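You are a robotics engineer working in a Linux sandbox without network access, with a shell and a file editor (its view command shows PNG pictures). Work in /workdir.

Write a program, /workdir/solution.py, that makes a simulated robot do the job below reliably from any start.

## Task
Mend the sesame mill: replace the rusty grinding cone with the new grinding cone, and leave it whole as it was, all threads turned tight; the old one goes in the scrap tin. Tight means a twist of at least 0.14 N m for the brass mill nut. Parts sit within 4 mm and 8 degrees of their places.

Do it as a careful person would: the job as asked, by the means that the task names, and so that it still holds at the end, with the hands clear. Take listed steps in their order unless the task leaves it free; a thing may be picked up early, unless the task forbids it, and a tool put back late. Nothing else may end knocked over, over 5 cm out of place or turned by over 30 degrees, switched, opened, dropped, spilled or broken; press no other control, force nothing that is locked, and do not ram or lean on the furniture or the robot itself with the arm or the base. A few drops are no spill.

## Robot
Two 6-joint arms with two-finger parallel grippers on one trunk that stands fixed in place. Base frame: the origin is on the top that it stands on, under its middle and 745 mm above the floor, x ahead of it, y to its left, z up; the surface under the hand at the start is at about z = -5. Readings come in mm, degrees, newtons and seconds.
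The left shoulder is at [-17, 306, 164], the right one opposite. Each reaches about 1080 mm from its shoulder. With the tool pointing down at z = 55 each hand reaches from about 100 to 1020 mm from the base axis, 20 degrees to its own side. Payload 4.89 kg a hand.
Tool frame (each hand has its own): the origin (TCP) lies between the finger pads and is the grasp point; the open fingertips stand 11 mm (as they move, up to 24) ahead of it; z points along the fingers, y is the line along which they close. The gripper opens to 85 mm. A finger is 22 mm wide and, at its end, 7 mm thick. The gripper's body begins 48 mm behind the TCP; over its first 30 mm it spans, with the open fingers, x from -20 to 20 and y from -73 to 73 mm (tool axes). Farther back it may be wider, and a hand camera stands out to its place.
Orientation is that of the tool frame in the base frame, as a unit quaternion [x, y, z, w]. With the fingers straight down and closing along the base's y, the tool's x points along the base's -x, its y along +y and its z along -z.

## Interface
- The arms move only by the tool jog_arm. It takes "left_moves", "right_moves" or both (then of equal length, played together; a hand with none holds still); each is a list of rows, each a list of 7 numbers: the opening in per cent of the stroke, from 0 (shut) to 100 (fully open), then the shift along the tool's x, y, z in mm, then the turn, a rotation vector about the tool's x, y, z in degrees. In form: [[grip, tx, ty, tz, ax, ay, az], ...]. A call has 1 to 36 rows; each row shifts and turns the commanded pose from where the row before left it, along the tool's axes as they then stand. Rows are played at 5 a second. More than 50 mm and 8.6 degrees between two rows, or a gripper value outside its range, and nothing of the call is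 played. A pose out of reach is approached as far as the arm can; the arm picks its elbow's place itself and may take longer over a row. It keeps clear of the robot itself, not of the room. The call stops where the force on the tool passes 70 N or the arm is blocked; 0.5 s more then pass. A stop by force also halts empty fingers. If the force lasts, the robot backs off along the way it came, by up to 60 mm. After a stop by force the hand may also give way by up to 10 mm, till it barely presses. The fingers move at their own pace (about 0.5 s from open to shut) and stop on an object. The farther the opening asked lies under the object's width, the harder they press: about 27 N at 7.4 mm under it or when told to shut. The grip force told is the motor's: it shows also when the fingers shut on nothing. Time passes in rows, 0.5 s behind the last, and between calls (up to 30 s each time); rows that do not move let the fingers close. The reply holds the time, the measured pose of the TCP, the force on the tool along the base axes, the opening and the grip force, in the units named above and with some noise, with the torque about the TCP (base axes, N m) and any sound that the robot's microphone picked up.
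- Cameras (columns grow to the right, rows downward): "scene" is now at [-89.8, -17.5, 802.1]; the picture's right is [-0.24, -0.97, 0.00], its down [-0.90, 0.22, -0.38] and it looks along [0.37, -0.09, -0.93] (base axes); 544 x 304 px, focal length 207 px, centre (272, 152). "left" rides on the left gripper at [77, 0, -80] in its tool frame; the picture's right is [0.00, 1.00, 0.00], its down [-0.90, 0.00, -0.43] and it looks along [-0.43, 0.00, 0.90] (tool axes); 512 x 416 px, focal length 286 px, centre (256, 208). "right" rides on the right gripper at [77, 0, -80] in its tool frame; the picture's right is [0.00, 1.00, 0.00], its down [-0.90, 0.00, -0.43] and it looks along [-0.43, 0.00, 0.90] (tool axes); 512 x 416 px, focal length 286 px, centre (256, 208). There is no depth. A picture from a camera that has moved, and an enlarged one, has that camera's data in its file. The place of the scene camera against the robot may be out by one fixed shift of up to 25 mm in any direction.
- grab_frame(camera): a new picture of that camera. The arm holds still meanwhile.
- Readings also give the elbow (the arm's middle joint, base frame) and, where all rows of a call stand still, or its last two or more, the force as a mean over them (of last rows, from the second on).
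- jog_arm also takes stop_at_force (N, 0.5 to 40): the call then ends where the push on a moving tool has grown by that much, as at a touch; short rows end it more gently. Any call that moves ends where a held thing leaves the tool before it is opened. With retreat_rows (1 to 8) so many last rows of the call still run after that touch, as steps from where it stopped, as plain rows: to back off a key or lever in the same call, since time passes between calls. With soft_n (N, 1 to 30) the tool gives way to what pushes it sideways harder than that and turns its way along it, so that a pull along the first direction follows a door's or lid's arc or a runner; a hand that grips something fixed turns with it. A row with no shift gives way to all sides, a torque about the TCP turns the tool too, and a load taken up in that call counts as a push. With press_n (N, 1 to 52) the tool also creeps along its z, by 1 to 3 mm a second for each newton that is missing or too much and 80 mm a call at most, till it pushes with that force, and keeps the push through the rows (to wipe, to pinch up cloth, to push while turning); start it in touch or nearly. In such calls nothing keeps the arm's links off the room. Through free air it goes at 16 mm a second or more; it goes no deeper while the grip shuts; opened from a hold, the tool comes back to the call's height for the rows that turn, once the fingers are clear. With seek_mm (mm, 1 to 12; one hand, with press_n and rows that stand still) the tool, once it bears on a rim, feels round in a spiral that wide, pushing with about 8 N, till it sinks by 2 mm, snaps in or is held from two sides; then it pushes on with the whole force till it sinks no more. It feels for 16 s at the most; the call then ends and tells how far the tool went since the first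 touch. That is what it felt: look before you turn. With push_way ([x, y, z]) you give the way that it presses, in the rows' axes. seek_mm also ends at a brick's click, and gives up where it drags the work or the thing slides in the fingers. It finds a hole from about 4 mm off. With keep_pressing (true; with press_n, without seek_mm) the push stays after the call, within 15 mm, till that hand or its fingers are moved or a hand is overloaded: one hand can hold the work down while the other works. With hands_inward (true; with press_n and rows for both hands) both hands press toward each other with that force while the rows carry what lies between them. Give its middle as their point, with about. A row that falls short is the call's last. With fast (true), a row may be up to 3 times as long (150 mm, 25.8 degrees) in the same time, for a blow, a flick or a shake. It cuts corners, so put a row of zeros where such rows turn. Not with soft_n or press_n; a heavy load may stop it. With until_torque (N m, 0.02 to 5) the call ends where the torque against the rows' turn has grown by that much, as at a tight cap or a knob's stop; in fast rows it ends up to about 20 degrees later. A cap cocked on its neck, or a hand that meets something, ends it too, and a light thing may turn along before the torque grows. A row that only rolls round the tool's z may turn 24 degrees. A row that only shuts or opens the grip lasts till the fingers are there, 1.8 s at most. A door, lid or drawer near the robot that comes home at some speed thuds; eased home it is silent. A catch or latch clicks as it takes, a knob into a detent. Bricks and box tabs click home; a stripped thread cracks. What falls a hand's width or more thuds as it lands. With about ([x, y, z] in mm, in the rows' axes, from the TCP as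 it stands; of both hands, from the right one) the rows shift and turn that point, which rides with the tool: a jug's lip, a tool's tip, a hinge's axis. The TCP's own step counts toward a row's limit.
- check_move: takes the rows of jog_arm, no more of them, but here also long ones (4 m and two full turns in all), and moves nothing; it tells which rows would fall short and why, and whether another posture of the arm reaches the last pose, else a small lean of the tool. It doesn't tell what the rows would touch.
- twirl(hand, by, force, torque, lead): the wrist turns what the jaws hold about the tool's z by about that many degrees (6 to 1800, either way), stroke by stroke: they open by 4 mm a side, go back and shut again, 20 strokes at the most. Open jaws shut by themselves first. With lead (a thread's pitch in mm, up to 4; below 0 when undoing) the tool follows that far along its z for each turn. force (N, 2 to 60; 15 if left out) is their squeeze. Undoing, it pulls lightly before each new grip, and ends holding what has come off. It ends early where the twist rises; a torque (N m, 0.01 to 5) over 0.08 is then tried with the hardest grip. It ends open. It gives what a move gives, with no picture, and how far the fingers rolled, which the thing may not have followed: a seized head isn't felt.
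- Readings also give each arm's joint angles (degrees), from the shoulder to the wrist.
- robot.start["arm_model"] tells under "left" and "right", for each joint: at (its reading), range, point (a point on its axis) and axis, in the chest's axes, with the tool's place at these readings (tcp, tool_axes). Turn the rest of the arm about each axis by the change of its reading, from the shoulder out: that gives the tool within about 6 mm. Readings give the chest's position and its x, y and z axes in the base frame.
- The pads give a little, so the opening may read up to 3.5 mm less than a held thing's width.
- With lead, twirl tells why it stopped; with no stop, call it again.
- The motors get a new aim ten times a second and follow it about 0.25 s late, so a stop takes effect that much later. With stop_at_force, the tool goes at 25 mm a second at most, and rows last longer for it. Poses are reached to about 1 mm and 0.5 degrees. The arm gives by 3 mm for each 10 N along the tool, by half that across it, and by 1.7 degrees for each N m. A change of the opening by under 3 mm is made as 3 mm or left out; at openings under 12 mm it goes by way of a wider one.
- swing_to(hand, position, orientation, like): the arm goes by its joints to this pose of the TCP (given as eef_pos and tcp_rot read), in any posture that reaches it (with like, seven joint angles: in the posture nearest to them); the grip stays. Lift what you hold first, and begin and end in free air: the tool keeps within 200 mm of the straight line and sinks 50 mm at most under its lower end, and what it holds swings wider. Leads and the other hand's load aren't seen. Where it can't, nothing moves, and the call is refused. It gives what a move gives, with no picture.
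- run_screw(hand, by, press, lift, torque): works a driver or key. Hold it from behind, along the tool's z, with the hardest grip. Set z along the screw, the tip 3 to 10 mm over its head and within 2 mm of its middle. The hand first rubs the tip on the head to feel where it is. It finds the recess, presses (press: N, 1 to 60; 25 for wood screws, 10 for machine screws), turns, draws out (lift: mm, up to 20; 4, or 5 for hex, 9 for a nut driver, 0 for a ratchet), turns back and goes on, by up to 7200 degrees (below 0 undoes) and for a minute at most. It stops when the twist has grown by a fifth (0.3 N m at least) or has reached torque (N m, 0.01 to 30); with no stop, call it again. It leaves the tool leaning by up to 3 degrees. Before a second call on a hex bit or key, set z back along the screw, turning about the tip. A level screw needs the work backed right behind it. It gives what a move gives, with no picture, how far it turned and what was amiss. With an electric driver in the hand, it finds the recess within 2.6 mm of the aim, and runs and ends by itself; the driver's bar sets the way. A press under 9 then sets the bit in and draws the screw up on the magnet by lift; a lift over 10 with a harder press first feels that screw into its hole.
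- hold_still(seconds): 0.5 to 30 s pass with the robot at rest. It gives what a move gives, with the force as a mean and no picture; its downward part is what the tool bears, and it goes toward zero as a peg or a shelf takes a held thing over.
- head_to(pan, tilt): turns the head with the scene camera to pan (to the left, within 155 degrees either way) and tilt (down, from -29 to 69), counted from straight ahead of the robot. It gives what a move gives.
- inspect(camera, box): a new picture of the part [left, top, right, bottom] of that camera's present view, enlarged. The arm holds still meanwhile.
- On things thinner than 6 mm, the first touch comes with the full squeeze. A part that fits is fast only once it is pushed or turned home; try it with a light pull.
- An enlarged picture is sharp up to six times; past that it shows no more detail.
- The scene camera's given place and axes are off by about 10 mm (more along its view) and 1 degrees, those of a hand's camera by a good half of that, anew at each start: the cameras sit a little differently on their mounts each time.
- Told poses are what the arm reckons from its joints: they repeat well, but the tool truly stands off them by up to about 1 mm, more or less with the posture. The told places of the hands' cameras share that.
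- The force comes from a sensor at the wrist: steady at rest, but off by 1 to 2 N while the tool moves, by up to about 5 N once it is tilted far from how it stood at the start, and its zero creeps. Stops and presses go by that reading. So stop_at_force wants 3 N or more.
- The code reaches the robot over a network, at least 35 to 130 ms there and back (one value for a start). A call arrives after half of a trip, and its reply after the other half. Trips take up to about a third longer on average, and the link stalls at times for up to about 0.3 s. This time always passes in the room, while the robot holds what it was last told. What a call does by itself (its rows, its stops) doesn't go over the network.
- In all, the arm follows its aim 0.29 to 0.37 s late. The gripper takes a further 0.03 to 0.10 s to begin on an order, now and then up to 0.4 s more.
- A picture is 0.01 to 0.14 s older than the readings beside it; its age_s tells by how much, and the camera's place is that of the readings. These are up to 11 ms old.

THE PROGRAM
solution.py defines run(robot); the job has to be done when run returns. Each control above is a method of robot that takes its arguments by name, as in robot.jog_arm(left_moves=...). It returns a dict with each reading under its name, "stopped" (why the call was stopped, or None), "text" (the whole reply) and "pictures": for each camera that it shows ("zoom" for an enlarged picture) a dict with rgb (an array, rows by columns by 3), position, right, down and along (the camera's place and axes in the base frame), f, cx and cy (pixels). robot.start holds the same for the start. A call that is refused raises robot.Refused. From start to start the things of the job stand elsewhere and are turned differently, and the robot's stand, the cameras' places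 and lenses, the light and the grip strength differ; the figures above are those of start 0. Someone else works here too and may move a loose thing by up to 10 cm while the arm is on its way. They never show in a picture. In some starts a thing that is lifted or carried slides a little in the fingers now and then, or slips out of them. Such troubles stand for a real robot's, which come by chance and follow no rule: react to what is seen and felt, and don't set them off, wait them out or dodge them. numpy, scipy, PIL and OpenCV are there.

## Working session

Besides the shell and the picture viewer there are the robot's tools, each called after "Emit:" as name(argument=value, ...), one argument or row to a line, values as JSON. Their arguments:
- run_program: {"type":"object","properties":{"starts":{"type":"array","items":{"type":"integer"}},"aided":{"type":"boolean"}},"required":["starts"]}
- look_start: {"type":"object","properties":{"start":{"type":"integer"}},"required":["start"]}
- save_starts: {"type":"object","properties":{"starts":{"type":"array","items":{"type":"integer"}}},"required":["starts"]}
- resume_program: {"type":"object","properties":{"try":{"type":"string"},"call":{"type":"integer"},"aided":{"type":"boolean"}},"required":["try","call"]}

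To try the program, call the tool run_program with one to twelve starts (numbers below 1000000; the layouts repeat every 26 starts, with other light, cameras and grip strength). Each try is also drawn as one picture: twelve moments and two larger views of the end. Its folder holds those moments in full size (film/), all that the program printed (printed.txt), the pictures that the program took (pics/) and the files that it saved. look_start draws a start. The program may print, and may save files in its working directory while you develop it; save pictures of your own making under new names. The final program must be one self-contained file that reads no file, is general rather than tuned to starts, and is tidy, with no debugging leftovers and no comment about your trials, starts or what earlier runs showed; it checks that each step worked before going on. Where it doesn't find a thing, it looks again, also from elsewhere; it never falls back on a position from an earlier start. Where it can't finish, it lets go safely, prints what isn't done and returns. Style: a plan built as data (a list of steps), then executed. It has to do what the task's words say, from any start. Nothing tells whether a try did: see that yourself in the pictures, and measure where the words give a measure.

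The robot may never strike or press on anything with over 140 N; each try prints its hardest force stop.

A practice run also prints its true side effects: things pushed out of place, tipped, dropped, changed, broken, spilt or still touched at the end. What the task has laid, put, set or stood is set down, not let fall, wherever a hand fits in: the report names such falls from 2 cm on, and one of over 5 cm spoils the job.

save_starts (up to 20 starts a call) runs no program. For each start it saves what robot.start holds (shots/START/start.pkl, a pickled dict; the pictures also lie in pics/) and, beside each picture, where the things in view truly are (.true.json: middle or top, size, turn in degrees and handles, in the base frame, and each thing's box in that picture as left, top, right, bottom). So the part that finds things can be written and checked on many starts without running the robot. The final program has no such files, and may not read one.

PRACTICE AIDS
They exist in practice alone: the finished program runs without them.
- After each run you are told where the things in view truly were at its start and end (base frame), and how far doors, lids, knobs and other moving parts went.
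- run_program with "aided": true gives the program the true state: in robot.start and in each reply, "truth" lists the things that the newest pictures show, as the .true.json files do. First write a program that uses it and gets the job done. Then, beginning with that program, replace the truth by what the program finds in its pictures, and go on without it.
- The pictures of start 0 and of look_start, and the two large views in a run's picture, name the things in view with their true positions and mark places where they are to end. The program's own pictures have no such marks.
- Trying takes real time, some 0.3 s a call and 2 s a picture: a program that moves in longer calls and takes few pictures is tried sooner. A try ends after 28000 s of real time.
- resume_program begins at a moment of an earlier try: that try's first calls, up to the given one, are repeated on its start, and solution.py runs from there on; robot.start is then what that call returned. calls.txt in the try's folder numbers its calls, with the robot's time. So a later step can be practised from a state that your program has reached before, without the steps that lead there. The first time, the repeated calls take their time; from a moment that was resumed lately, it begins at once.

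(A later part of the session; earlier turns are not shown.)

```bash
cd /workdir && cp -r src /tmp/src_024 && python build.py && wc -l src/*.py solution.py && cat src/a_geom.py src/b_models.py src/c_view.py
```

```text
1870 lines
   158 src/a_geom.py
   109 src/b_models.py
   285 src/c_view.py
   177 src/d_arm.py
   194 src/e_world.py
   142 src/f_move.py
   254 src/g_look.py
   485 src/h_steps.py
  1870 solution.py
  3674 total
from contextlib import suppress
from itertools import product

import cv2
import numpy as np
from scipy import ndimage
from scipy.optimize import least_squares
from scipy.spatial import ConvexHull
from scipy.spatial.distance import cdist
from scipy.spatial.transform import Rotation


# ---------------------------------------------------------------- poses (4 x 4, mm, degrees)

def shift(x=0.0, y=0.0, z=0.0):
    pose = np.eye(4)
    pose[:3, 3] = x, y, z
    return pose


def turn(x=0.0, y=0.0, z=0.0):
    pose = np.eye(4)
    pose[:3, :3] = cv2.Rodrigues(np.radians([float(x), float(y), float(z)]))[0]
    return pose


def inv(pose):
    return np.linalg.inv(pose)


def apply(pose, points):
    return np.asarray(points, float) @ pose[:3, :3].T + pose[:3, 3]


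def rotvec(pose):
    return Rotation.from_matrix(pose[:3, :3]).as_rotvec(degrees=True)


def yaw_of(pose):
    return np.degrees(np.arctan2(pose[1, 0], pose[0, 0]))


def tilt_of(pose):
    return np.degrees(np.arccos(np.clip(pose[2, 2], -1, 1)))


def wrap(angle, period=360.0):
    return (angle + period / 2) % period - period / 2


def norm(vectors):
    return np.linalg.norm(vectors, axis=-1)


def apart(a, b):
    return norm(a[:3, 3] - b[:3, 3])


# ---------------------------------------------------------------- shapes

def ring(radius, z, sides=32, x=0.0):
    angle = np.arange(sides) * 2 * np.pi / sides
    return np.c_[x + radius * np.cos(angle), radius * np.sin(angle), np.full(sides, z)]


def lathe(*profile, sides=32, x=0.0):
    return np.vstack([ring(radius, z, sides, x) for radius, z in profile])


def oblong(half_x, half_y, z):
    return np.array([[half_x, half_y, z], [-half_x, half_y, z], [-half_x, -half_y, z], [half_x, -half_y, z]], float)


def rounded(half_x, half_y, radius, *heights):
    return np.vstack([corner + ring(radius, 0, 12) for z in heights
                      for corner in oblong(half_x - radius, half_y - radius, z)])


def block(xs, ys, zs):
    return np.array([[x, y, z] for x in xs for y in ys for z in zs], float)


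class Shape:
    """Convex solids plus outlines drawn on them; tells which edges a camera would see.

    marks are (closed outline, normal of its face); screens hide edges but show none;
    paint lists (colour, surface points of that colour), of which the share tint can be counted on to show.
    """

    def __init__(self, solids=(), marks=(), screens=(), paint=(), tint=0.4, spacing=1.5):
        self.paint, self.tint, self.planes, edges = paint, tint, [], []
        for index, corners in enumerate([*solids, *screens]):
            hull = ConvexHull(corners)
            self.planes.append(np.unique(hull.equations.round(5), axis=0))
            if index < len(solids):
                edges += self._hull_edges(hull)
        for outline, normal in marks:
            edges += [(a, b, normal, normal, True) for a, b in zip(outline, np.roll(outline, 1, axis=0))]
        rows = []
        for a, b, left, right, sharp in edges:
            count = max(1, round(norm(b - a) / spacing))
            rows += [[*(a + (b - a) * (k + 0.5) / count), *(b - a) / norm(b - a), *left, *right, sharp]
                     for k in range(count)]
        rows = np.reshape(rows, (-1, 13))
        self.points, self.tangents, self.left, self.right = np.split(rows[:, :12], 4, axis=1)
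        self.sharp = rows[:, 12] > 0
        self.corners = np.vstack([*solids, *screens])
        self.middle, self.size = (self.corners.min(0) + self.corners.max(0)) / 2, np.ptp(self.corners, axis=0)
        self.grain = max(min(self.size.min() / 24, 3.0), (self.size.max() - 200) / 25)

    @staticmethod
    def _hull_edges(hull):
        edges = []
        for face, neighbours in enumerate(hull.neighbors):
            for k, other in enumerate(neighbours):
                left, right = hull.equations[face, :3], hull.equations[other, :3]
                if other > face and left @ right < 0.9999:
                    a, b = hull.points[np.delete(hull.simplices[face], k)]
                    edges.append((a, b, left, right, left @ right < 0.7))
        return edges

    def hides(self, points, eye, margin=-0.2):
        hidden = np.zeros(len(points), bool)
        for planes in self.planes:
            near = points @ planes[:, :3].T + planes[:, 3] - margin
            far = planes[:, :3] @ eye + planes[:, 3] - margin
            cut = near / (near - far + 1e-12)
            enter = np.where(near > 0, np.where(far > 0, 2.0, cut), 0.0).max(1)
            leave = np.where((near <= 0) & (far > 0), cut, 1.0).min(1)
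            hidden |= enter < leave
        return hidden

    def distance(self, points):
        return np.min([(points @ planes[:, :3].T + planes[:, 3]).max(-1) for planes in self.planes], axis=0)

    def edges_seen(self, eye):
        sight = eye - self.points
        left, right = (sight * self.left).sum(1) > 0, (sight * self.right).sum(1) > 0
        index = np.flatnonzero((left != right) | (self.sharp & left))
        index = index[~self.hides(self.points[index], eye)]
        return self.points[index], self.tangents[index]


class Balls:
    """Balls, given as rows of (x, y, z, radius), that like a Shape can be in the way of a look or a move."""

    def __init__(self, *clusters):
        rows = np.vstack([cluster.reshape(-1, 4) for cluster in clusters])
        self.centres, self.radii = rows[:, :3], rows[:, 3]

    def hides(self, points, eye, margin=0.0):
        sights, offsets = points - eye, self.centres - eye
        lengths = norm(sights)[:, None]
        along = sights @ offsets.T / lengths
        return ((along > 0) & (along < lengths) & (norm(offsets) ** 2 - along ** 2 < (self.radii + margin) ** 2)).any(1)

    def distance(self, points):
        return (cdist(points.reshape(-1, 3), self.centres) - self.radii).min(1).reshape(points.shape[:-1])
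from a_geom import *

# ---------------------------------------------------------------- the things of the job
# Each has its origin under its axis, z up as it sits in the mill; the crank points along x.

BOARD_TOP, HOPPER_TOP, SPINDLE_TOP = 17.3, 142.0, 198.6
NUT_TRAVEL = 7.3
SAG = 4.5
TIN_FLOOR = 4.0
UPRIGHT = np.eye(4)


class Kind:
    """How a thing looks, the room it takes, and the ways it can rest: (tipping, period of its look in yaw)."""

    def __init__(self, shape, bulk, rests):
        self.shape, self.bulk, self.rests = shape, Shape(screens=bulk), rests

    def lowest(self, pose):
        return apply(pose, self.shape.corners)[:, 2].min()

    def laid(self, attitude, spot, level):
        """The pose in which it rests on that level with its middle over the spot."""
        middle = apply(attitude, self.shape.middle)
        return shift(spot[0] - middle[0], spot[1] - middle[1], level - self.lowest(attitude)) @ attitude

    def resting(self, eye, spot, level, step, anchor=None):
        """All poses in which it rests on that level with the anchor, or else its middle, in line with eye and spot."""
        poses = [self.laid(turn(z=yaw) @ tipping, spot, level)
                 for tipping, period in self.rests for yaw in np.arange(0, period, step)]
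        anchors = [apply(pose, self.shape.middle if anchor is None else anchor) for pose in poses]
        return [shift(*(eye + (spot - eye) * (point - eye)[2] / (spot - eye)[2] - point)) @ pose
                for pose, point in zip(poses, anchors)]


class PartKind(Kind):
    """A part of the mill: it fits every symmetry degrees, at the height seat, after sliding on by entry.

    It stands in the first of its rests and lies in the second. The fingers take it, turned by any of the angles
    in sides, at the first of its waists (height, width); the others serve only to shift it while it lies.
    """

    def __init__(self, shape, bulk, rests, symmetry, seat, entry, waists, sides):
        super().__init__(shape, bulk, rests)
        self.symmetry, self.seat, self.entry, self.waists, self.sides = symmetry, seat, entry, waists, sides
        self.waist, self.width = waists[0]
        self.yaws = [yaw for yaw in range(-42, 43, 6) if abs(yaw) <= rests[0][1] / 2]


def cone_kind(colour):
    shape = Shape([lathe((16.5, 0), (24, 30), (13, 34)), lathe((13, 34), (13, 85)),
                   block((-8.75, 8.75), (-8.75, 8.75), (85, 100))],
                  marks=[(ring(5.9, 100), (0, 0, 1)), (ring(5.9, 0), (0, 0, -1))],
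                  paint=[(colour, np.vstack([lathe((19, 10), (22, 22), (18.5, 32), (13, 48), (13, 63), (13, 78), sides=8),
                                             ring(8.75, 93, 4), oblong(7, 7, 100)]))])
    bulk = [lathe((17, 0), (25, 30), (13, 35), sides=12), lathe((13.5, 34), (13.5, 85), sides=12),
            block((-8.5, 8.5), (-8.5, 8.5), (85, 99))]
    rests = [(UPRIGHT, 90), *((turn(y=tilt) @ turn(z=roll), 360) for tilt, roll in product((99.5, 72), (22.5, -22.5)))]
    return PartKind(shape, bulk, rests, symmetry=90, seat=83.0, entry=115.6,
                    waists=[(72, 24), (27, 47)], sides=np.arange(22.5, 360, 45))


def leaflet_kind():
    face = shift(y=-95, z=2) @ turn(x=62)
    sheet = apply(face, block((-210, 210), (0, 297), (-0.5, 0)))

    def printed(spots):
        return apply(face, [(u, v, 0) for u, v in spots])

    drawings = [[(76, 15), (187, 15), (187, 113), (76, 113)], [(-181, 168), (-128, 138), (-88, 165)],
                [(-55, 41), (8, 10), (56, 39)]]
    paint = [('brown', printed(product((85, 178), (25, 103)))),
             ('brown', printed([(-155, 165), (-132, 155), (-108, 165), (-132, 185), (-28, 38), (5, 26), (32, 38), (0, 60)])),
             ('paper', printed([*product((-190, -75, 62), (65, 95, 140, 200)), (-25, 145), (60, 283), (180, 283), (190, 190)]))]
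    shape = Shape([sheet], [(printed(drawing), face[:3, 2]) for drawing in drawings], paint=paint, tint=0.85, spacing=8)
    return Kind(shape, [np.vstack([sheet, oblong(210, 97, 0)])], [(UPRIGHT, 360)])


SPINDLE = Shape(screens=[lathe((4.5, 183), (4.5, SPINDLE_TOP), sides=8)])
MILL = Kind(
    Shape([block((-84.7, 84.7), (-74.6, 74.6), (0, BOARD_TOP)), lathe((51.7, BOARD_TOP), (51.7, 24.4)),
           lathe((32.6, 113.5), (57.1, 139.7), (55.8, HOPPER_TOP), sides=96)],
          screens=[lathe((32.6, 75), (32.6, 113.5), sides=12), lathe((26, 24), (26, 75), sides=8),
                   lathe((18, 139), (23, 201), sides=8)],
          paint=[('brown', np.vstack([oblong(75, 65, 17.5), oblong(75, 25, 17.5), oblong(30, 65, 17.5)]))], spacing=4),
    [block((-85, 85), (-75, 75), (0, 18)), lathe((55, 18), (59, 142), sides=12), lathe((6, 140), (6, 199), sides=8)],
    [(UPRIGHT, 180)])
TIN = Kind(
    Shape([rounded(74.6, 59.6, 10, 0, 30)], paint=[('blue', np.vstack([oblong(55, 40, 30), oblong(20, 15, 30)]))],
          spacing=4),
    [block((-75, 75), (y, y + 4), (0, 30)) for y in (-60, 56)] + [block((x, x + 4), (-60, 60), (0, 30)) for x in (-75, 71)],
    [(UPRIGHT, 180)])
NUT = PartKind(
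    Shape([lathe((15.05, 5), (15.05, 16), sides=48), lathe((8, 0), (8, 5))],
          marks=[(ring(4.35, 16, 24), (0, 0, 1)), (ring(4.35, 0, 24), (0, 0, -1))],
          paint=[('brass', np.vstack([ring(10, 16, 8), ring(15, 10, 8), ring(11.5, 5, 8)]))]),
    [lathe((15.5, 0), (15.5, 16), sides=12)],
    [(UPRIGHT, 1), (turn(y=90), 360), (turn(y=180), 1)],
    symmetry=30, seat=184.0, entry=7.3, waists=[(10.5, 30)], sides=range(0, 360, 30))
CRANK = PartKind(
    Shape([block((-15.9, 15.9), (-15.9, 15.9), (0, 14.8)), block((15.9, 98), (-6.8, 6.8), (0.5, 5.9)),
           lathe((7, 5.9), (11.3, 30), (11.7, 40), (10, 44), sides=16, x=88)],
          marks=[(oblong(9.35, 9.35, 14.8), (0, 0, 1)), (oblong(9.35, 9.35, 0), (0, 0, -1))],
          paint=[('brass', np.vstack([ring(6, 44, 4, 88), ring(11.3, 30, 6, 88)])),
                 ('black', np.vstack([oblong(12.5, 12.5, 14.8), oblong(12.5, 12.5, 0), block((30, 45, 60), (0,), (0.5, 5.9))]))]),
    [block((-16, 16), (-16, 16), (0, 15)), block((16, 98), (-7, 7), (0, 6)), lathe((12, 6), (12, 44), sides=8, x=88)],
    [(UPRIGHT, 360), (turn(x=90), 360)], symmetry=360, seat=168.5, entry=14.5, waists=[(7.5, 32)], sides=(0, 180))
KINDS = {'mill': MILL, 'scrap tin': TIN, 'leaflet': leaflet_kind(), 'nut': NUT, 'crank': CRANK,
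         'rusty cone': cone_kind('brown'), 'new cone': cone_kind('steel')}
from b_models import *

# ---------------------------------------------------------------- pictures and edge fitting


def told_pose(picture):
    pose = shift(*picture['position'])
    pose[:3, :3] = Rotation.from_matrix(np.c_[picture['right'], picture['down'], picture['along']]).as_matrix()
    return pose


class Camera:
    """A camera's lens, its told place on its carrier, and the error of that place as far as it is known."""

    def __init__(self, name, picture, carrier=shift):
        self.name, self.carrier, self.size = name, carrier, np.array(picture['rgb'].shape[1::-1])
        self.f, self.centre = picture['f'], np.array([picture['cx'], picture['cy']])
        self.mount, self.error = inv(carrier()) @ told_pose(picture), np.eye(4)
        self.calibrated = False

    @property
    def pose(self):
        return self.carrier() @ self.mount @ self.error

    def box(self, points, margin):
        """The part of the picture that shows the points with a margin in mm, enlarged six times at most."""
        local = apply(inv(self.pose), points)
        scales = self.f / np.maximum(local[:, 2:], 30.0)
        pixels = local[:, :2] * scales + self.centre
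        low, high = np.clip([(pixels - margin * scales).min(0), (pixels + margin * scales).max(0)], 0, self.size)
        extent = self.size * max(*(high - low) / self.size, 1 / 6)
        corner = np.clip((low + high - extent) / 2, 0, self.size - extent)
        return np.r_[corner, corner + extent]


class View:
    """One picture with its camera's pose; screens are the (shape, pose) pairs known to be in the way."""

    def __init__(self, picture, camera, screens=()):
        self.rgb, self.told = np.asarray(picture['rgb']), told_pose(picture)
        self.f, self.centre = picture['f'], np.array([picture['cx'], picture['cy']]) - 0.5
        self.camera, self.screens = camera, list(screens)
        self.smooth = cv2.GaussianBlur(self.rgb.astype(np.float32), (0, 0), 1.0)
        level = cv2.GaussianBlur(self.smooth.mean(2), (0, 0), 8)[..., None] + 40
        self.slopes = [cv2.Sobel(self.smooth, -1, 1 - k, k) / (8 * level) for k in (0, 1)]
        self.hues = name_colours(self.smooth)
        self._maps = {}

    @property
    def pose(self):
        return self.told @ self.camera.error

    @property
    def eye(self):
        return self.pose[:3, 3]

    def pixels(self, points, pose=None):
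        local = apply(inv(self.pose if pose is None else pose), points)
        return local[..., :2] / np.maximum(local[..., 2:], 1.0) * self.f + self.centre

    def scale(self, point):
        return self.f / max(apply(inv(self.pose), point)[2], 1.0)

    def on_plane(self, pixels, z):
        flat = (np.asarray(pixels, float) - self.centre) / self.f
        rays = np.concatenate([flat, np.ones_like(flat[..., :1])], -1) @ self.pose[:3, :3].T
        return self.eye + rays * (z - self.eye[2]) / np.minimum(rays[..., 2:], -1e-3)

    def shows(self, pixels, border=3):
        return ((pixels >= border) & (pixels < np.array(self.rgb.shape[1::-1]) - border)).all(-1)

    def unscreened(self, points, margin=1.0):
        free = self.shows(self.pixels(points))
        for shape, pose in self.screens:
            free[free] = ~shape.hides(apply(inv(pose), points[free]), apply(inv(pose), self.eye), margin)
        return free

    def outline(self, shape, pose, camera_pose=None):
        """Visible edge points of a shape: in its own frame, in pixels, and their normals in the picture."""
        camera_pose = self.pose if camera_pose is None else camera_pose
        points, tangents = shape.edges_seen(apply(inv(pose), camera_pose[:3, 3]))
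        free = self.unscreened(apply(pose, points))
        points, tangents = points[free], tangents[free]
        pixels = self.pixels(apply(pose, points), camera_pose)
        along = self.pixels(apply(pose, points + 0.1 * tangents), camera_pose) - pixels
        normals = along[:, ::-1] * (1, -1) / (norm(along)[:, None] + 1e-9)
        inside = self.shows(pixels)
        return points[inside], pixels[inside], normals[inside]

    def edge_strength(self, pixels, normals):
        slope_x, slope_y = (sample(slope, pixels) for slope in self.slopes)
        return across(slope_x, slope_y, normals[..., :1], normals[..., 1:])

    def maps(self, shrink):
        """At a reduced size: how edge-like the picture is in eight directions, and how like each named colour."""
        if shrink not in self._maps:
            maps = {name: likeness[::shrink, ::shrink] for name, likeness in self.hues.items()}
            for way in range(8):
                angle = way * np.pi / 8
                strength = clarity(across(*self.slopes, float(np.cos(angle)), float(np.sin(angle))))
                strength = cv2.dilate(strength, np.ones((shrink | 1, shrink | 1), np.uint8))
                maps[way] = cv2.GaussianBlur(strength, (0, 0), 0.6 * shrink)[::shrink, ::shrink]
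            self._maps[shrink] = maps
        return self._maps[shrink]

    def painted(self, shape, pose):
        """The pixels at which each of a shape's colours should show."""
        for name, points in shape.paint:
            points = apply(pose, points[~shape.hides(points, apply(inv(pose), self.eye), -0.6)])
            points = points[self.unscreened(points)]
            if len(points):
                yield name, self.pixels(points)


def ramp(values, zero, one):
    return np.clip((values - zero) / (one - zero), 0, 1)


def name_colours(rgb):
    red, green, blue = np.moveaxis(np.log(rgb + 8), -1, 0)
    warm, yellow, light = red - green, green - blue, rgb.max(-1)
    pale = (abs(warm) < 0.1) & (light > 110) & (yellow > 0.03) & (yellow < 0.35)
    beige = float(np.percentile(yellow[pale], 70)) if pale.sum() > 500 else 0.15
    neutral = ramp(abs(warm), 0.22, 0.12)
    return {
        'table': neutral * ramp(abs(yellow - beige), 0.16, 0.09) * ramp(light, 70, 100),
        'steel': neutral * ramp(beige - yellow, 0.02, 0.08) * ramp(yellow, -0.25, -0.15) * ramp(light, 50, 90),
        'paper': neutral * ramp(light, 80, 130),
        'black': ramp(abs(warm), 0.4, 0.25) * ramp(light, 150, 90) * ramp(yellow, -0.35, -0.22),
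        'brass': ramp(yellow - beige, 0.03, 0.3) * ramp(warm - 0.6 * yellow, 0.15, 0.0),
        'brown': ramp(warm, 0.12, 0.3) * ramp(warm - 0.5 * yellow, -0.05, 0.1),
        'blue': ramp(yellow, -0.16, -0.26) * ramp(warm, -0.15, -0.3),
    }


def sample(image, pixels):
    if not pixels.size:
        return np.zeros(pixels.shape[:2] + image.shape[2:], np.float32)
    return cv2.remap(image, pixels.astype(np.float32), None, cv2.INTER_LINEAR, borderMode=cv2.BORDER_REPLICATE)


def across(slope_x, slope_y, normal_x, normal_y):
    over, along = slope_x * normal_x + slope_y * normal_y, slope_y * normal_x - slope_x * normal_y
    return np.maximum(np.sqrt(np.einsum('...k,...k', over, over)) - np.sqrt(np.einsum('...k,...k', along, along)), 0)


def clarity(strength):
    return strength ** 2 / (strength ** 2 + 0.03 ** 2)


def nearest_edges(view, pixels, normals, reach):
    """For each outline point, the best edge within reach pixels along its normal, and how clear it is."""
    steps = np.arange(-np.ceil(reach) - 1, np.ceil(reach) + 2)
    strength = view.edge_strength(pixels[:, None] + steps[:, None] * normals[:, None], normals[:, None])
    before, here, after = strength[:, :-2], strength[:, 1:-1], strength[:, 2:]
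    merit = ((here >= before) & (here > after)) * clarity(here) * np.exp(-0.8 * (steps[1:-1] / reach) ** 2)
    best = np.arange(len(pixels)), merit.argmax(1)
    fraction = (before - after)[best] / (2 * (before - 2 * here + after)[best] - 1e-9)
    offsets = steps[1:-1][best[1]] + np.clip(fraction, -0.5, 0.5)
    return pixels + offsets[:, None] * normals, (merit[best] > 0) * clarity(here[best])


def fit_edges(layout, spread, reaches):
    """Finds the parameters, zero give or take spread, that lay the model edges on the pictures' edges.

    layout(parameters) lists (view, camera pose, shape, shape pose); reaches are search widths in mm.
    """
    spread = np.asarray(spread, float)
    found = np.zeros(len(spread))
    for reach in reaches:
        matches = []
        for view, camera_pose, shape, pose in layout(found):
            points, pixels, normals = view.outline(shape, pose, camera_pose)
            width = max(reach * view.scale(apply(pose, shape.middle)), 1.5)
            matches.append((points, normals / (0.3 * width), *nearest_edges(view, pixels, normals, width)))

        def misses(parameters):
            return np.concatenate([((view.pixels(apply(pose, points), camera_pose) - targets) * normals).sum(1)
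                                   for (view, camera_pose, _, pose), (points, normals, targets, _)
                                   in zip(layout(parameters), matches)])

        clear = np.concatenate([match[3] for match in matches])
        miss = misses(found)
        slope = np.array([(misses(found + 0.01 * unit) - miss) / 0.01 for unit in np.eye(len(found))]).T
        step = np.zeros(len(found))
        for _ in range(6):
            weighted = slope.T * clear / (1 + (miss + slope @ step) ** 2) ** 1.5
            step = -np.linalg.solve(weighted @ slope + np.diag(spread ** -2), weighted @ miss + found / spread ** 2)
        found += step
    return found


def exposure(view, shape, pose):
    """1 where enough of a shape is in view to judge it, falling to 0 where it is nearly hidden."""
    points, _ = shape.edges_seen(apply(inv(pose), view.eye))
    return float(ramp(view.unscreened(apply(pose, points)).sum() / (len(points) + 1), 0.15, 0.55))


def agreement(view, shape, pose, slack=0.3):
    """How well the picture bears out a shape's visible edges and colours, from 0 to 1."""
    _, pixels, normals = view.outline(shape, pose)
    if len(pixels) < 12:
        return 0.0
    width = max(slack * view.scale(apply(pose, shape.middle)), 1.0)
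    targets, clear = nearest_edges(view, pixels, normals, width)
    edges = np.mean(clear * np.exp(-0.5 * (norm(targets - pixels) / width) ** 2))
    colours = [sample(view.hues[name], spots[None]).mean() for name, spots in view.painted(shape, pose)]
    tinted = ramp(np.mean(colours or [0.4]), shape.tint - 0.35, shape.tint)
    return float(edges * (0.4 + 0.6 * tinted)) * exposure(view, shape, pose)


def nudged(pose, parameters, pivot, axes):
    """The pose shifted along and turned about the given axes, through a point in its own frame."""
    frame = shift(*apply(pose, pivot))
    frame[:3, :3] = axes[:3, :3]
    return frame @ shift(*parameters[:3]) @ turn(*parameters[3:6]) @ inv(frame) @ pose


def refine(view, shape, pose, spread, axes, reaches):
    found = fit_edges(lambda p: [(view, view.pose, shape, nudged(pose, p, shape.middle, axes))], spread, reaches)
    pose = nudged(pose, found, shape.middle, axes)
    return pose, agreement(view, shape, pose)


def search(view, shape, poses, radius, grain=1.0):
    """Slides each pose level by up to radius mm to where its edges and colours match best; best first."""
    shrink = max(1, round(grain * view.scale(apply(poses[0], shape.middle))))
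    spans = [int(np.clip(radius * view.scale(apply(pose, shape.middle)) / shrink, 1, 150)) for pose in poses]
    rim = max(spans)
    maps = {key: np.pad(layer, rim + 1) for key, layer in view.maps(shrink).items()}

    def slide(keys, pixels, span):
        cells = np.rint(pixels / shrink).astype(int) + rim + 1
        return sum(maps[key][v - span:v + span + 1, u - span:u + span + 1] for key, (u, v) in zip(keys, cells)) / len(cells)

    results = []
    for pose, span in zip(poses, spans):
        _, pixels, normals = view.outline(shape, pose)
        if len(pixels) < 12:
            continue
        stride = len(pixels) // 120 + 1
        ways = np.rint(np.arctan2(normals[::stride, 1], normals[::stride, 0]) * 8 / np.pi).astype(int) % 8
        score = slide(ways, pixels[::stride], span) * exposure(view, shape, pose)
        colours = [slide([name] * len(spots), spots, span) for name, spots in view.painted(shape, pose)]
        score *= 0.25 + 0.75 * np.mean(colours or [0.3], axis=0)
        row, column = np.unravel_index(score.argmax(), score.shape)
        middle = apply(pose, shape.middle)
        moved = view.on_plane(view.pixels(middle) + (np.array([column, row]) - span) * shrink, middle[2])
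        results.append((shift(*(moved - middle)) @ pose, float(score.max())))
    return sorted(results, key=lambda result: -result[1])


def match(view, shape, poses, radius, spread, axes=np.eye(4)):
    """The best fitting pose near any of the given ones, with its agreement: a coarse search, then fine ones."""
    grain = float(np.clip(min(radius / 10, 2 * shape.grain), 0.8, max(3.0, shape.grain)))
    rough = [pose for pose, _ in search(view, shape, poses, radius, grain)[:3]]
    if not rough:
        return poses[0], 0.0
    fits = [refine(view, shape, pose, spread, axes, np.geomspace(2.5 * grain, 0.4, 7)) for pose in rough]
    for fine, reach in ((0.6, 1.5), (0.6, 1.5), (0.3, 0.6)):
        yaws = np.linspace(-1, 1, 15 // len(rough)) * spread[5] / len(rough) if fine > 0.5 else [0]
        near = [nudged(pose, (0, 0, 0, 0, 0, yaw), shape.middle, axes) for pose in rough for yaw in yaws]
        fits += [refine(view, shape, pose, spread, axes, np.geomspace(reach, 0.4, 5))
                 for pose, _ in search(view, shape, near, 3 + grain, fine)[:2]]
        best = max(fits, key=lambda fit: fit[1])
        rough = best[:1]
    return best


def sightings(view, kind, table, likelihood):
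    """Rough poses, with scores, in which a kind of thing may rest on the table, at patches of its first colour."""
    shape = kind.shape
    colour, points = shape.paint[0]
    extent = np.ptp(points, axis=0).max()
    width = extent * view.scale(view.on_plane(view.camera.size / 2, table))
    blob = (cv2.GaussianBlur(view.hues[colour], (0, 0), max(1.0, 0.25 * width))
            - cv2.GaussianBlur(view.hues[colour], (0, 0), max(3.0, 0.7 * width)))
    rows, columns = np.nonzero((blob == ndimage.maximum_filter(blob, int(width) | 5)) & (blob > 0.04))
    spots = view.on_plane(np.c_[columns, rows], table + points[:, 2].min())
    weights = view.unscreened(spots, -10) * likelihood(spots) * blob[rows, columns]
    found = []
    for spot in spots[np.argsort(-weights)[:min(8, np.count_nonzero(weights))]]:
        rough = search(view, shape, kind.resting(view.eye, spot, table, 12, points.mean(0)), 20 + 0.5 * extent, shape.grain)[:3]
        found += search(view, shape, [pose for pose, _ in rough], shape.grain, shape.grain)[:1] if rough else []
    return [(pose, score * float(likelihood(apply(pose, shape.middle)))) for pose, score in found]
```

```bash
cd /workdir && cat src/d_arm.py src/e_world.py
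```

```text
from c_view import *

# ---------------------------------------------------------------- the robot

UPPER_ARM, FOREARM, WRIST_ASIDE, WRIST_AHEAD, HAND_LENGTH = 425.0, 392.0, 134.0, 100.0, 242.0
ROLL_LIMIT = 165.0
STROKE = 85.0
UP = np.array([0.0, 0.0, 1.0])
MAST = Shape(screens=[lathe((56, -10), (56, 90), sides=12), block((-120, 62), (-32, 32), (60, 130)),
                      np.vstack([ring(24, 120, 8, x=-15), ring(26, 740, 8, x=-140)])])


class Setback(Exception):
    """Something did not go as meant; the step may be tried again."""


class Cramped(Setback):
    """The arm at work lacks room; the other one may have more."""


class Link:
    """The robot's controls and its newest readings."""

    def __init__(self, robot):
        self.robot, self.readings = robot, dict(robot.start)

    def call(self, control, **arguments):
        try:
            reply = getattr(self.robot, control)(**arguments)
        except self.robot.Refused as refusal:
            raise Setback(f'{control} was refused: {refusal}') from refusal
        self.readings.update(reply)
        return reply


def fingertip(opening):
    return np.sqrt(57.5 ** 2 - (opening / 2 - 5.5) ** 2) - 32.5


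def finger_shape(opening):
    half, tip = opening / 2, fingertip(opening)
    return Shape(screens=[block((-x, x), (side * half, side * y), zs) for side in (1, -1) for x, y, zs in (
        (12, half + 8, (tip - 40, tip)), (12, half + 20, (tip - 40, tip - 4)), (18, 75, (-70, tip - 30)))])


def hand_balls(opening):
    """Rows of (x, y, z, radius) in the tool frame that fill fingers, gripper, camera and last wrist link."""
    half, tip = opening / 2, fingertip(opening)
    finger = [(x, half + 3.5, z, 4.5) for x in (-7.5, 7.5) for z in (tip - 4, tip - 12)]
    finger += [(0, half + 10, tip - 26, 12), (0, half + 16, tip - 48, 17), (0, half / 2 + 36, -52, 20)]
    body = [(0, 0, -75, 30), (0, 0, -110, 42), (0, 0, -150, 44), (0, 0, -195, 46), (0, 0, -250, 52),
            (82, 0, -92, 35), (48, 0, -125, 26)]
    return np.array(finger + [(x, -y, z, radius) for x, y, z, radius in finger] + body)


def between(start, end, share):
    pose = start @ turn(*share * rotvec(inv(start) @ end))
    pose[:3, 3] += share * (end - start)[:3, 3]
    return pose


def divided(start, end, length, angle):
    count = int(max(apart(start, end) / length, norm(rotvec(inv(start) @ end)) / angle)) + 1
    return [between(start, end, (k + 1) / count) for k in range(count)]


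class Arm:
    """One arm. A stance is the TCP's x, y, z and the wrist's pitch, lean and roll; snags are stances where it stuck."""

    def __init__(self, link, name):
        self.link, self.name, self.side = link, name, 1 if name == 'right' else -1
        self.shoulder = np.add(link.readings['chest position'], link.readings['arm_model'][name]['point'][0])
        self.camera = Camera(name, link.readings['pictures'][name], lambda: self.pose)
        self.aim, self.opening, self.snags = self.pose, min(self.width, STROKE), []

    def reading(self, name):
        return np.array(self.link.readings[f'{self.name}_{name}'], float)

    @property
    def width(self):
        return float(self.reading('grip_width'))

    @property
    def pose(self):
        pose = shift(*self.reading('eef_pos'))
        pose[:3, :3] = Rotation.from_quat(self.reading('tcp_rot')).as_matrix()
        return pose

    def plane(self, points, aside):
        """Forward and inward axes of the arm when the points lie that far beside its plane."""
        x, y = np.moveaxis(points[..., :2] - self.shoulder[:2], -1, 0)
        heading = np.arctan2(y, x) - self.side * np.arcsin(np.clip(aside / np.hypot(x, y), -1, 1))
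        forward = np.stack([np.cos(heading), np.sin(heading), 0 * heading], -1)
        return forward, self.side * np.cross(UP, forward)

    def stance(self, pose):
        x, y, z, place = pose[:3].T
        forward, inward = self.plane(place - HAND_LENGTH * z, WRIST_ASIDE)
        pitch = np.arctan2(-z @ forward, -z[2])
        ahead = np.cos(pitch) * forward - np.sin(pitch) * UP
        return np.r_[place, np.degrees([pitch, np.arcsin(z @ inward), np.arctan2(ahead @ y, -ahead @ x)])]

    def postures(self, stances):
        """For each stance: the tool's pose, balls that fill the links, and the degrees left to any joint's end."""
        place, (pitch, lean, roll) = stances[:, :3], np.radians(stances[:, 3:].T[..., None])
        forward, inward = self.plane(place, WRIST_ASIDE + HAND_LENGTH * np.sin(lean[:, 0]))
        ahead = np.cos(pitch) * forward - np.sin(pitch) * UP
        z = np.sin(lean) * inward - np.cos(lean) * (np.sin(pitch) * forward + np.cos(pitch) * UP)
        x = -np.cos(roll) * ahead - np.sin(roll) * np.cross(z, ahead)
        tools = np.tile(np.eye(4), (len(stances), 1, 1))
        tools[:, :3] = np.stack([x, np.cross(z, x), z, place], -1)
        wrist = place - HAND_LENGTH * z - WRIST_AHEAD * ahead - WRIST_ASIDE * inward - self.shoulder
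        span = np.maximum(norm(wrist), 1.0)
        bend = np.arccos(np.clip((span ** 2 - UPPER_ARM ** 2 - FOREARM ** 2) / (2 * UPPER_ARM * FOREARM), -1, 1))
        raised = (np.arctan2((wrist * forward).sum(1), wrist[:, 2])
                  - np.arctan2(FOREARM * np.sin(bend), UPPER_ARM + FOREARM * np.cos(bend)))
        elbow = UPPER_ARM * (np.sin(raised)[:, None] * forward + np.cos(raised)[:, None] * UP)
        links = [(0 * elbow - 110 * UP, 76), (0 * elbow, 68), (80 * inward, 61), (150 * inward, 61)]
        links += [(194 * inward + x * forward + y * UP, 20) for x, y, _ in ring(41, 0, 8) if y < 1]
        links += [(share * elbow + 138 * inward, 58) for share in (0.17, 0.33, 0.5, 0.67, 0.83)]
        links += [(elbow + aside * inward, 68) for aside in (152, 80, 7)]
        links += [(elbow + share * (wrist - elbow) + 7 * inward, 50) for share in (0.2, 0.36, 0.52, 0.68, 0.84)]
        links += [(wrist + aside * inward + out * ahead, 50) for aside, out in ((-5, 0), (65, 0), (134, -12), (134, 50))]
        balls = np.stack([np.c_[self.shoulder + centres, np.full(len(stances), radius)] for centres, radius in links], 1)
        raised, bend, pitch, lean, roll = np.degrees([raised, bend, pitch[:, 0], lean[:, 0], roll[:, 0]])
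        slack = np.min([raised + 90, 160 - bend, bend - 10, raised + bend - pitch + 60, 70 - abs(lean),
                        ROLL_LIMIT - abs(roll), 180 - 100 * abs((wrist * inward).sum(1))], axis=0)
        return tools, balls, slack

    def jog(self, poses, turning=8.5, **options):
        """Goes through the poses, each in one row if a row can be that long; tells whether an asked-for stop came."""
        poses = [pose for start, end in zip([self.aim, *poses], poses) for pose in divided(start, end, 49, turning)]
        for first in range(0, len(poses), 36):
            way = [self.aim, *poses[first:first + 36]]
            steps = [inv(before) @ after for before, after in zip(way, way[1:])]
            rows = [np.r_[100 * self.opening / STROKE, step[:3, 3], rotvec(step)].round(4).tolist() for step in steps]
            stopped = self.link.call('jog_arm', **{f'{self.name}_moves': rows}, **options)['stopped']
            self.reckon(way[0], way[-1], stopped or 'press_n' in options)
            if stopped and 'asked' not in stopped and 'seek_mm' not in options:
                if 'left the tool' not in stopped:
                    self.snags.append(self.stance(self.pose))
                raise Setback(stopped)
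            if stopped:
                return True
        return False

    def reckon(self, start, end, astray):
        """Rows count from the commanded pose, which is not told: blends the pose asked for with the one measured."""
        measured = self.pose
        self.aim = between(end, measured, 1.0 if norm(rotvec(inv(end) @ measured)) > 1.5 else 0.15)
        trust = 1.0 if astray or apart(end, measured) > 3 else 0.25 + min(apart(start, end) / 600, 0.5)
        self.aim[:3, 3] = between(end, measured, trust)[:3, 3]

    def glide(self, goal, speed=120.0, rest=0, **options):
        """Goes straight to a pose at so many mm a second, then stands still for some rows."""
        return self.jog(divided(self.aim, goal, speed / 5, 6) + [goal] * rest, **options)

    def settle(self, goal, tolerance=0.3):
        for _ in range(6):
            self.glide(goal)
            if norm((self.pose - goal)[:2, 3]) < tolerance:
                return

    def roll(self, angle, pace=22.0, lead=0.0, **options):
        """Turns about the tool's axis by pace degrees a row, advancing by lead for each full turn."""
        count = int(abs(angle) / pace) + 1
        turned = np.linspace(0, angle, count + 1)[1:]
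        return self.jog([self.aim @ shift(z=lead * part / 360) @ turn(z=part) for part in turned], 23, **options)

    def grip(self, opening):
        self.opening = float(np.clip(opening, 0, STROKE))
        self.jog([self.aim] * 2)

    def feel(self):
        """The force and the torque on the tool at rest, along the base axes."""
        self.jog([self.aim] * 3)
        return self.reading('force'), self.reading('moment')
from d_arm import *

# ---------------------------------------------------------------- what is where

CELL = 5.0
GRID = np.stack(np.meshgrid(np.arange(-300, 800, CELL), np.arange(-850, 850, CELL), indexing='ij'), -1)


def signed_distance(mask):
    return CELL * (ndimage.distance_transform_edt(~mask) - ndimage.distance_transform_edt(mask))


def look_up(layer, points):
    cells = np.clip(np.rint((points[..., :2] - GRID[0, 0]) / CELL), 0, np.array(layer.shape) - 1).astype(int)
    return layer[cells[..., 0], cells[..., 1]]


def beyond(bounds, points):
    return (points[..., :2] @ bounds[:, :2].T + bounds[:, 2]).max(-1)


class Ground:
    """The table: its level, where it is bare, and how far each place is from large things that are not table.

    outline bounds the table as far as it was seen, and walls the room as far as it is known to be free.
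    """

    def __init__(self):
        self.level, self.outline, self.walls = -5.0, np.zeros((1, 3)), np.array([[0, 0, -500]])
        self.bare, self.room = np.zeros(GRID.shape[:2], bool), np.full(GRID.shape[:2], 500.0)

    @property
    def points(self):
        return np.dstack([GRID, np.full(GRID.shape[:2], self.level)])

    def seen(self, view, margin):
        return view.unscreened(self.points.reshape(-1, 3), margin).reshape(self.bare.shape)

    def coloured(self, view):
        return sample(view.hues['table'], view.pixels(self.points)) > 0.3

    def chart(self, view, things, feet, free):
        """Takes for the table the even areas that reach in between the things and the feet; free are points in the room."""
        shade = cv2.GaussianBlur(np.log(sample(view.smooth, view.pixels(self.points)) + 8), (0, 0), 0.8)
        even = np.hypot(*np.gradient(shade, axis=(0, 1))).max(-1) < 0.025
        areas, _ = ndimage.label(ndimage.binary_erosion(even & self.coloured(view) & self.seen(view, -10)))
        standing = np.vstack([feet, *(apply(thing.pose, thing.kind.bulk.corners) for thing in things)])
        amid = beyond(ConvexHull(standing[:, :2]).equations, GRID) < 0
        self.bare = ndimage.binary_dilation(np.isin(areas, 1 + np.flatnonzero(np.bincount(areas[amid])[1:] > 15)))
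        known = self.bare | amid
        self.outline = ConvexHull(GRID[known]).equations
        self.walls = ConvexHull(np.vstack([GRID[known], free[:, :2]])).equations
        nearest = ndimage.distance_transform_edt(~(known | self.seen(view, 25)), return_indices=True)[1]
        self.room = signed_distance(signed_distance(~known[tuple(nearest)]) < -70) - 55

    def update(self, view):
        self.bare &= ~ndimage.binary_opening(self.seen(view, 15) & ~self.coloured(view))

    def shun(self, point):
        self.bare &= norm(GRID - point[:2]) > 70

    def slide(self, offset):
        self.bare, self.room = (ndimage.shift(layer, offset[:2] / CELL, order=0, mode='nearest')
                                for layer in (self.bare, self.room))
        for bounds in (self.outline, self.walls):
            bounds[:, 2] -= bounds[:, :2] @ offset[:2]

    def likelihood(self, spots):
        """How likely a thing is to be met at these spots: most within the table's outline."""
        within = ((spots[..., :2] > GRID[0, 0]) & (spots[..., :2] < GRID[-1, -1])).all(-1)
        return within * (0.25 + 0.75 * ramp(beyond(self.outline, spots), 40, -20))

    def distance(self, points):
        height = points[..., 2] - self.level
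        return np.maximum(look_up(self.room, points) + 0.3 * height, height - 280)


class Thing:
    """A thing of the job and its pose in the base frame, which is None while it is not known."""

    def __init__(self, name, kind):
        self.name, self.kind, self.pose, self.last_pose = name, kind, None, None

    def lose(self):
        if self.pose is not None:
            self.pose, self.last_pose = None, self.pose

    @property
    def middle(self):
        return apply(self.pose, self.kind.shape.middle)

    def distance(self, points):
        return self.kind.bulk.distance(apply(inv(self.pose), points))


class Bench:
    """All that is known of the robot and the things; arm is the one at work, and held is the part in its hand."""

    def __init__(self, robot):
        self.link = Link(robot)
        self.arm, self.idle = Arm(self.link, 'right'), Arm(self.link, 'left')
        self.head, self.head_offset = Camera('scene', robot.start['pictures']['scene']), np.zeros(3)
        self.ground = Ground()
        self.things = {name: Thing(name, kind) for name, kind in KINDS.items()}
        self.mill, self.tin, self.leaflet, self.nut, self.crank, self.rusty_cone, self.new_cone = self.things.values()
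        self.parts = self.nut, self.crank, self.rusty_cone, self.new_cone
        self.held, self.hold = None, np.eye(4)

    def standing(self, but=()):
        return [thing for thing in self.things.values() if thing.pose is not None and thing not in (*but, self.held)]

    def obstacles(self, arm, but=()):
        """What an arm has to go round: the things, and that much of the other arm as cannot make way."""
        other = self.idle if arm is self.arm else self.arm
        return [*self.standing(but), Balls(*(np.r_[other.shoulder + height * UP, 90] for height in (0, 130, 260)))]

    def seat(self, part):
        return self.mill.pose @ shift(z=part.kind.seat)

    def on_spindle(self, pose):
        local = inv(self.mill.pose) @ pose
        return norm(local[:2, 3]) < 8 and 70 < local[2, 3] < SPINDLE_TOP

    def in_tin(self, point):
        return self.tin.pose is not None and bool((abs(apply(inv(self.tin.pose), point)[:2]) < (70, 55)).all())

    def floor(self, point):
        """The level on which a part would rest there."""
        on_board = (abs(apply(inv(self.mill.pose), point)[:2]) < MILL.shape.size[:2] / 2).all()
        return self.ground.level + (TIN_FLOOR if self.in_tin(point) else BOARD_TOP * on_board)

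    def note(self, thing, pose):
        """Takes down a thing's new pose, and tells whether there is one; what sits on or in the thing goes along."""
        if pose is None:
            return False
        if thing in (self.mill, self.tin) and thing.pose is not None:
            if abs(wrap(yaw_of(pose) - yaw_of(thing.pose))) > 90:
                pose = pose @ turn(z=180)
            for part in self.standing(but=[thing]):
                if self.on_spindle(part.pose) if thing is self.mill else self.in_tin(part.middle):
                    part.pose = pose @ inv(thing.pose) @ part.pose
        thing.pose = pose
        return True

    def balls(self, arm, stances, load=True):
        """For each stance, rows of (x, y, z, radius) that fill the links and the hand, and the joints' slack."""
        tools, links, slack = arm.postures(stances)
        holding = arm is self.arm and self.held
        hand = hand_balls(arm.width if holding else arm.opening)
        if holding and load:
            points = self.held.kind.shape.points
            points = apply(self.hold, points[::len(points) // 50])
            hand = np.vstack([hand, np.c_[points, np.full(len(points), 4.0)]])
        centres = np.einsum('nij,kj->nki', tools[:, :3, :3], hand[:, :3]) + tools[:, None, :3, 3]
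        return links, np.dstack([centres, np.broadcast_to(hand[:, 3], centres.shape[:2])]), slack

    def body(self, arm):
        return Balls(*self.balls(arm, arm.stance(arm.pose)[None])[:2])

    def screens(self, camera, sought):
        mounted = sought in self.parts and sought.pose is not None and self.on_spindle(sought.pose)
        screens = [(SPINDLE if mounted and thing is self.mill else thing.kind.bulk, thing.pose)
                   for thing in self.standing(but=[sought])]
        for arm in (self.arm, self.idle):
            if camera is arm.camera:
                links = arm.postures(arm.stance(arm.pose)[None])[1]
                screens += [(Balls(links), np.eye(4)), (finger_shape(arm.width), arm.pose)]
            else:
                screens.append((self.body(arm), np.eye(4)))
        if self.held not in (None, sought):
            screens.append((self.held.kind.bulk, self.arm.pose @ self.hold))
        return screens + [(MAST, np.eye(4))]

    def picture(self, camera, sought=None, box=None):
        if box is None:
            picture = self.link.call('grab_frame', camera=camera.name)['pictures'][camera.name]
        else:
            picture = self.link.call('inspect', camera=camera.name, box=np.rint(box).astype(int).tolist())['pictures']['zoom']
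        if camera is self.head:
            camera.mount = told_pose(picture)
            self.correct_head(0)
        return View(picture, camera, self.screens(camera, sought))

    def correct_head(self, offset):
        self.head_offset += offset
        self.head.error = inv(self.head.mount) @ shift(*self.head_offset) @ self.head.mount

    def turn_head(self, pan, tilt):
        self.link.call('head_to', pan=float(pan), tilt=float(tilt))
        self.picture(self.head)

    def close_up(self, camera, thing, poses, margin):
        points = np.vstack([apply(pose, thing.kind.shape.corners) for pose in poses])
        return self.picture(camera, thing, camera.box(points, margin))
```

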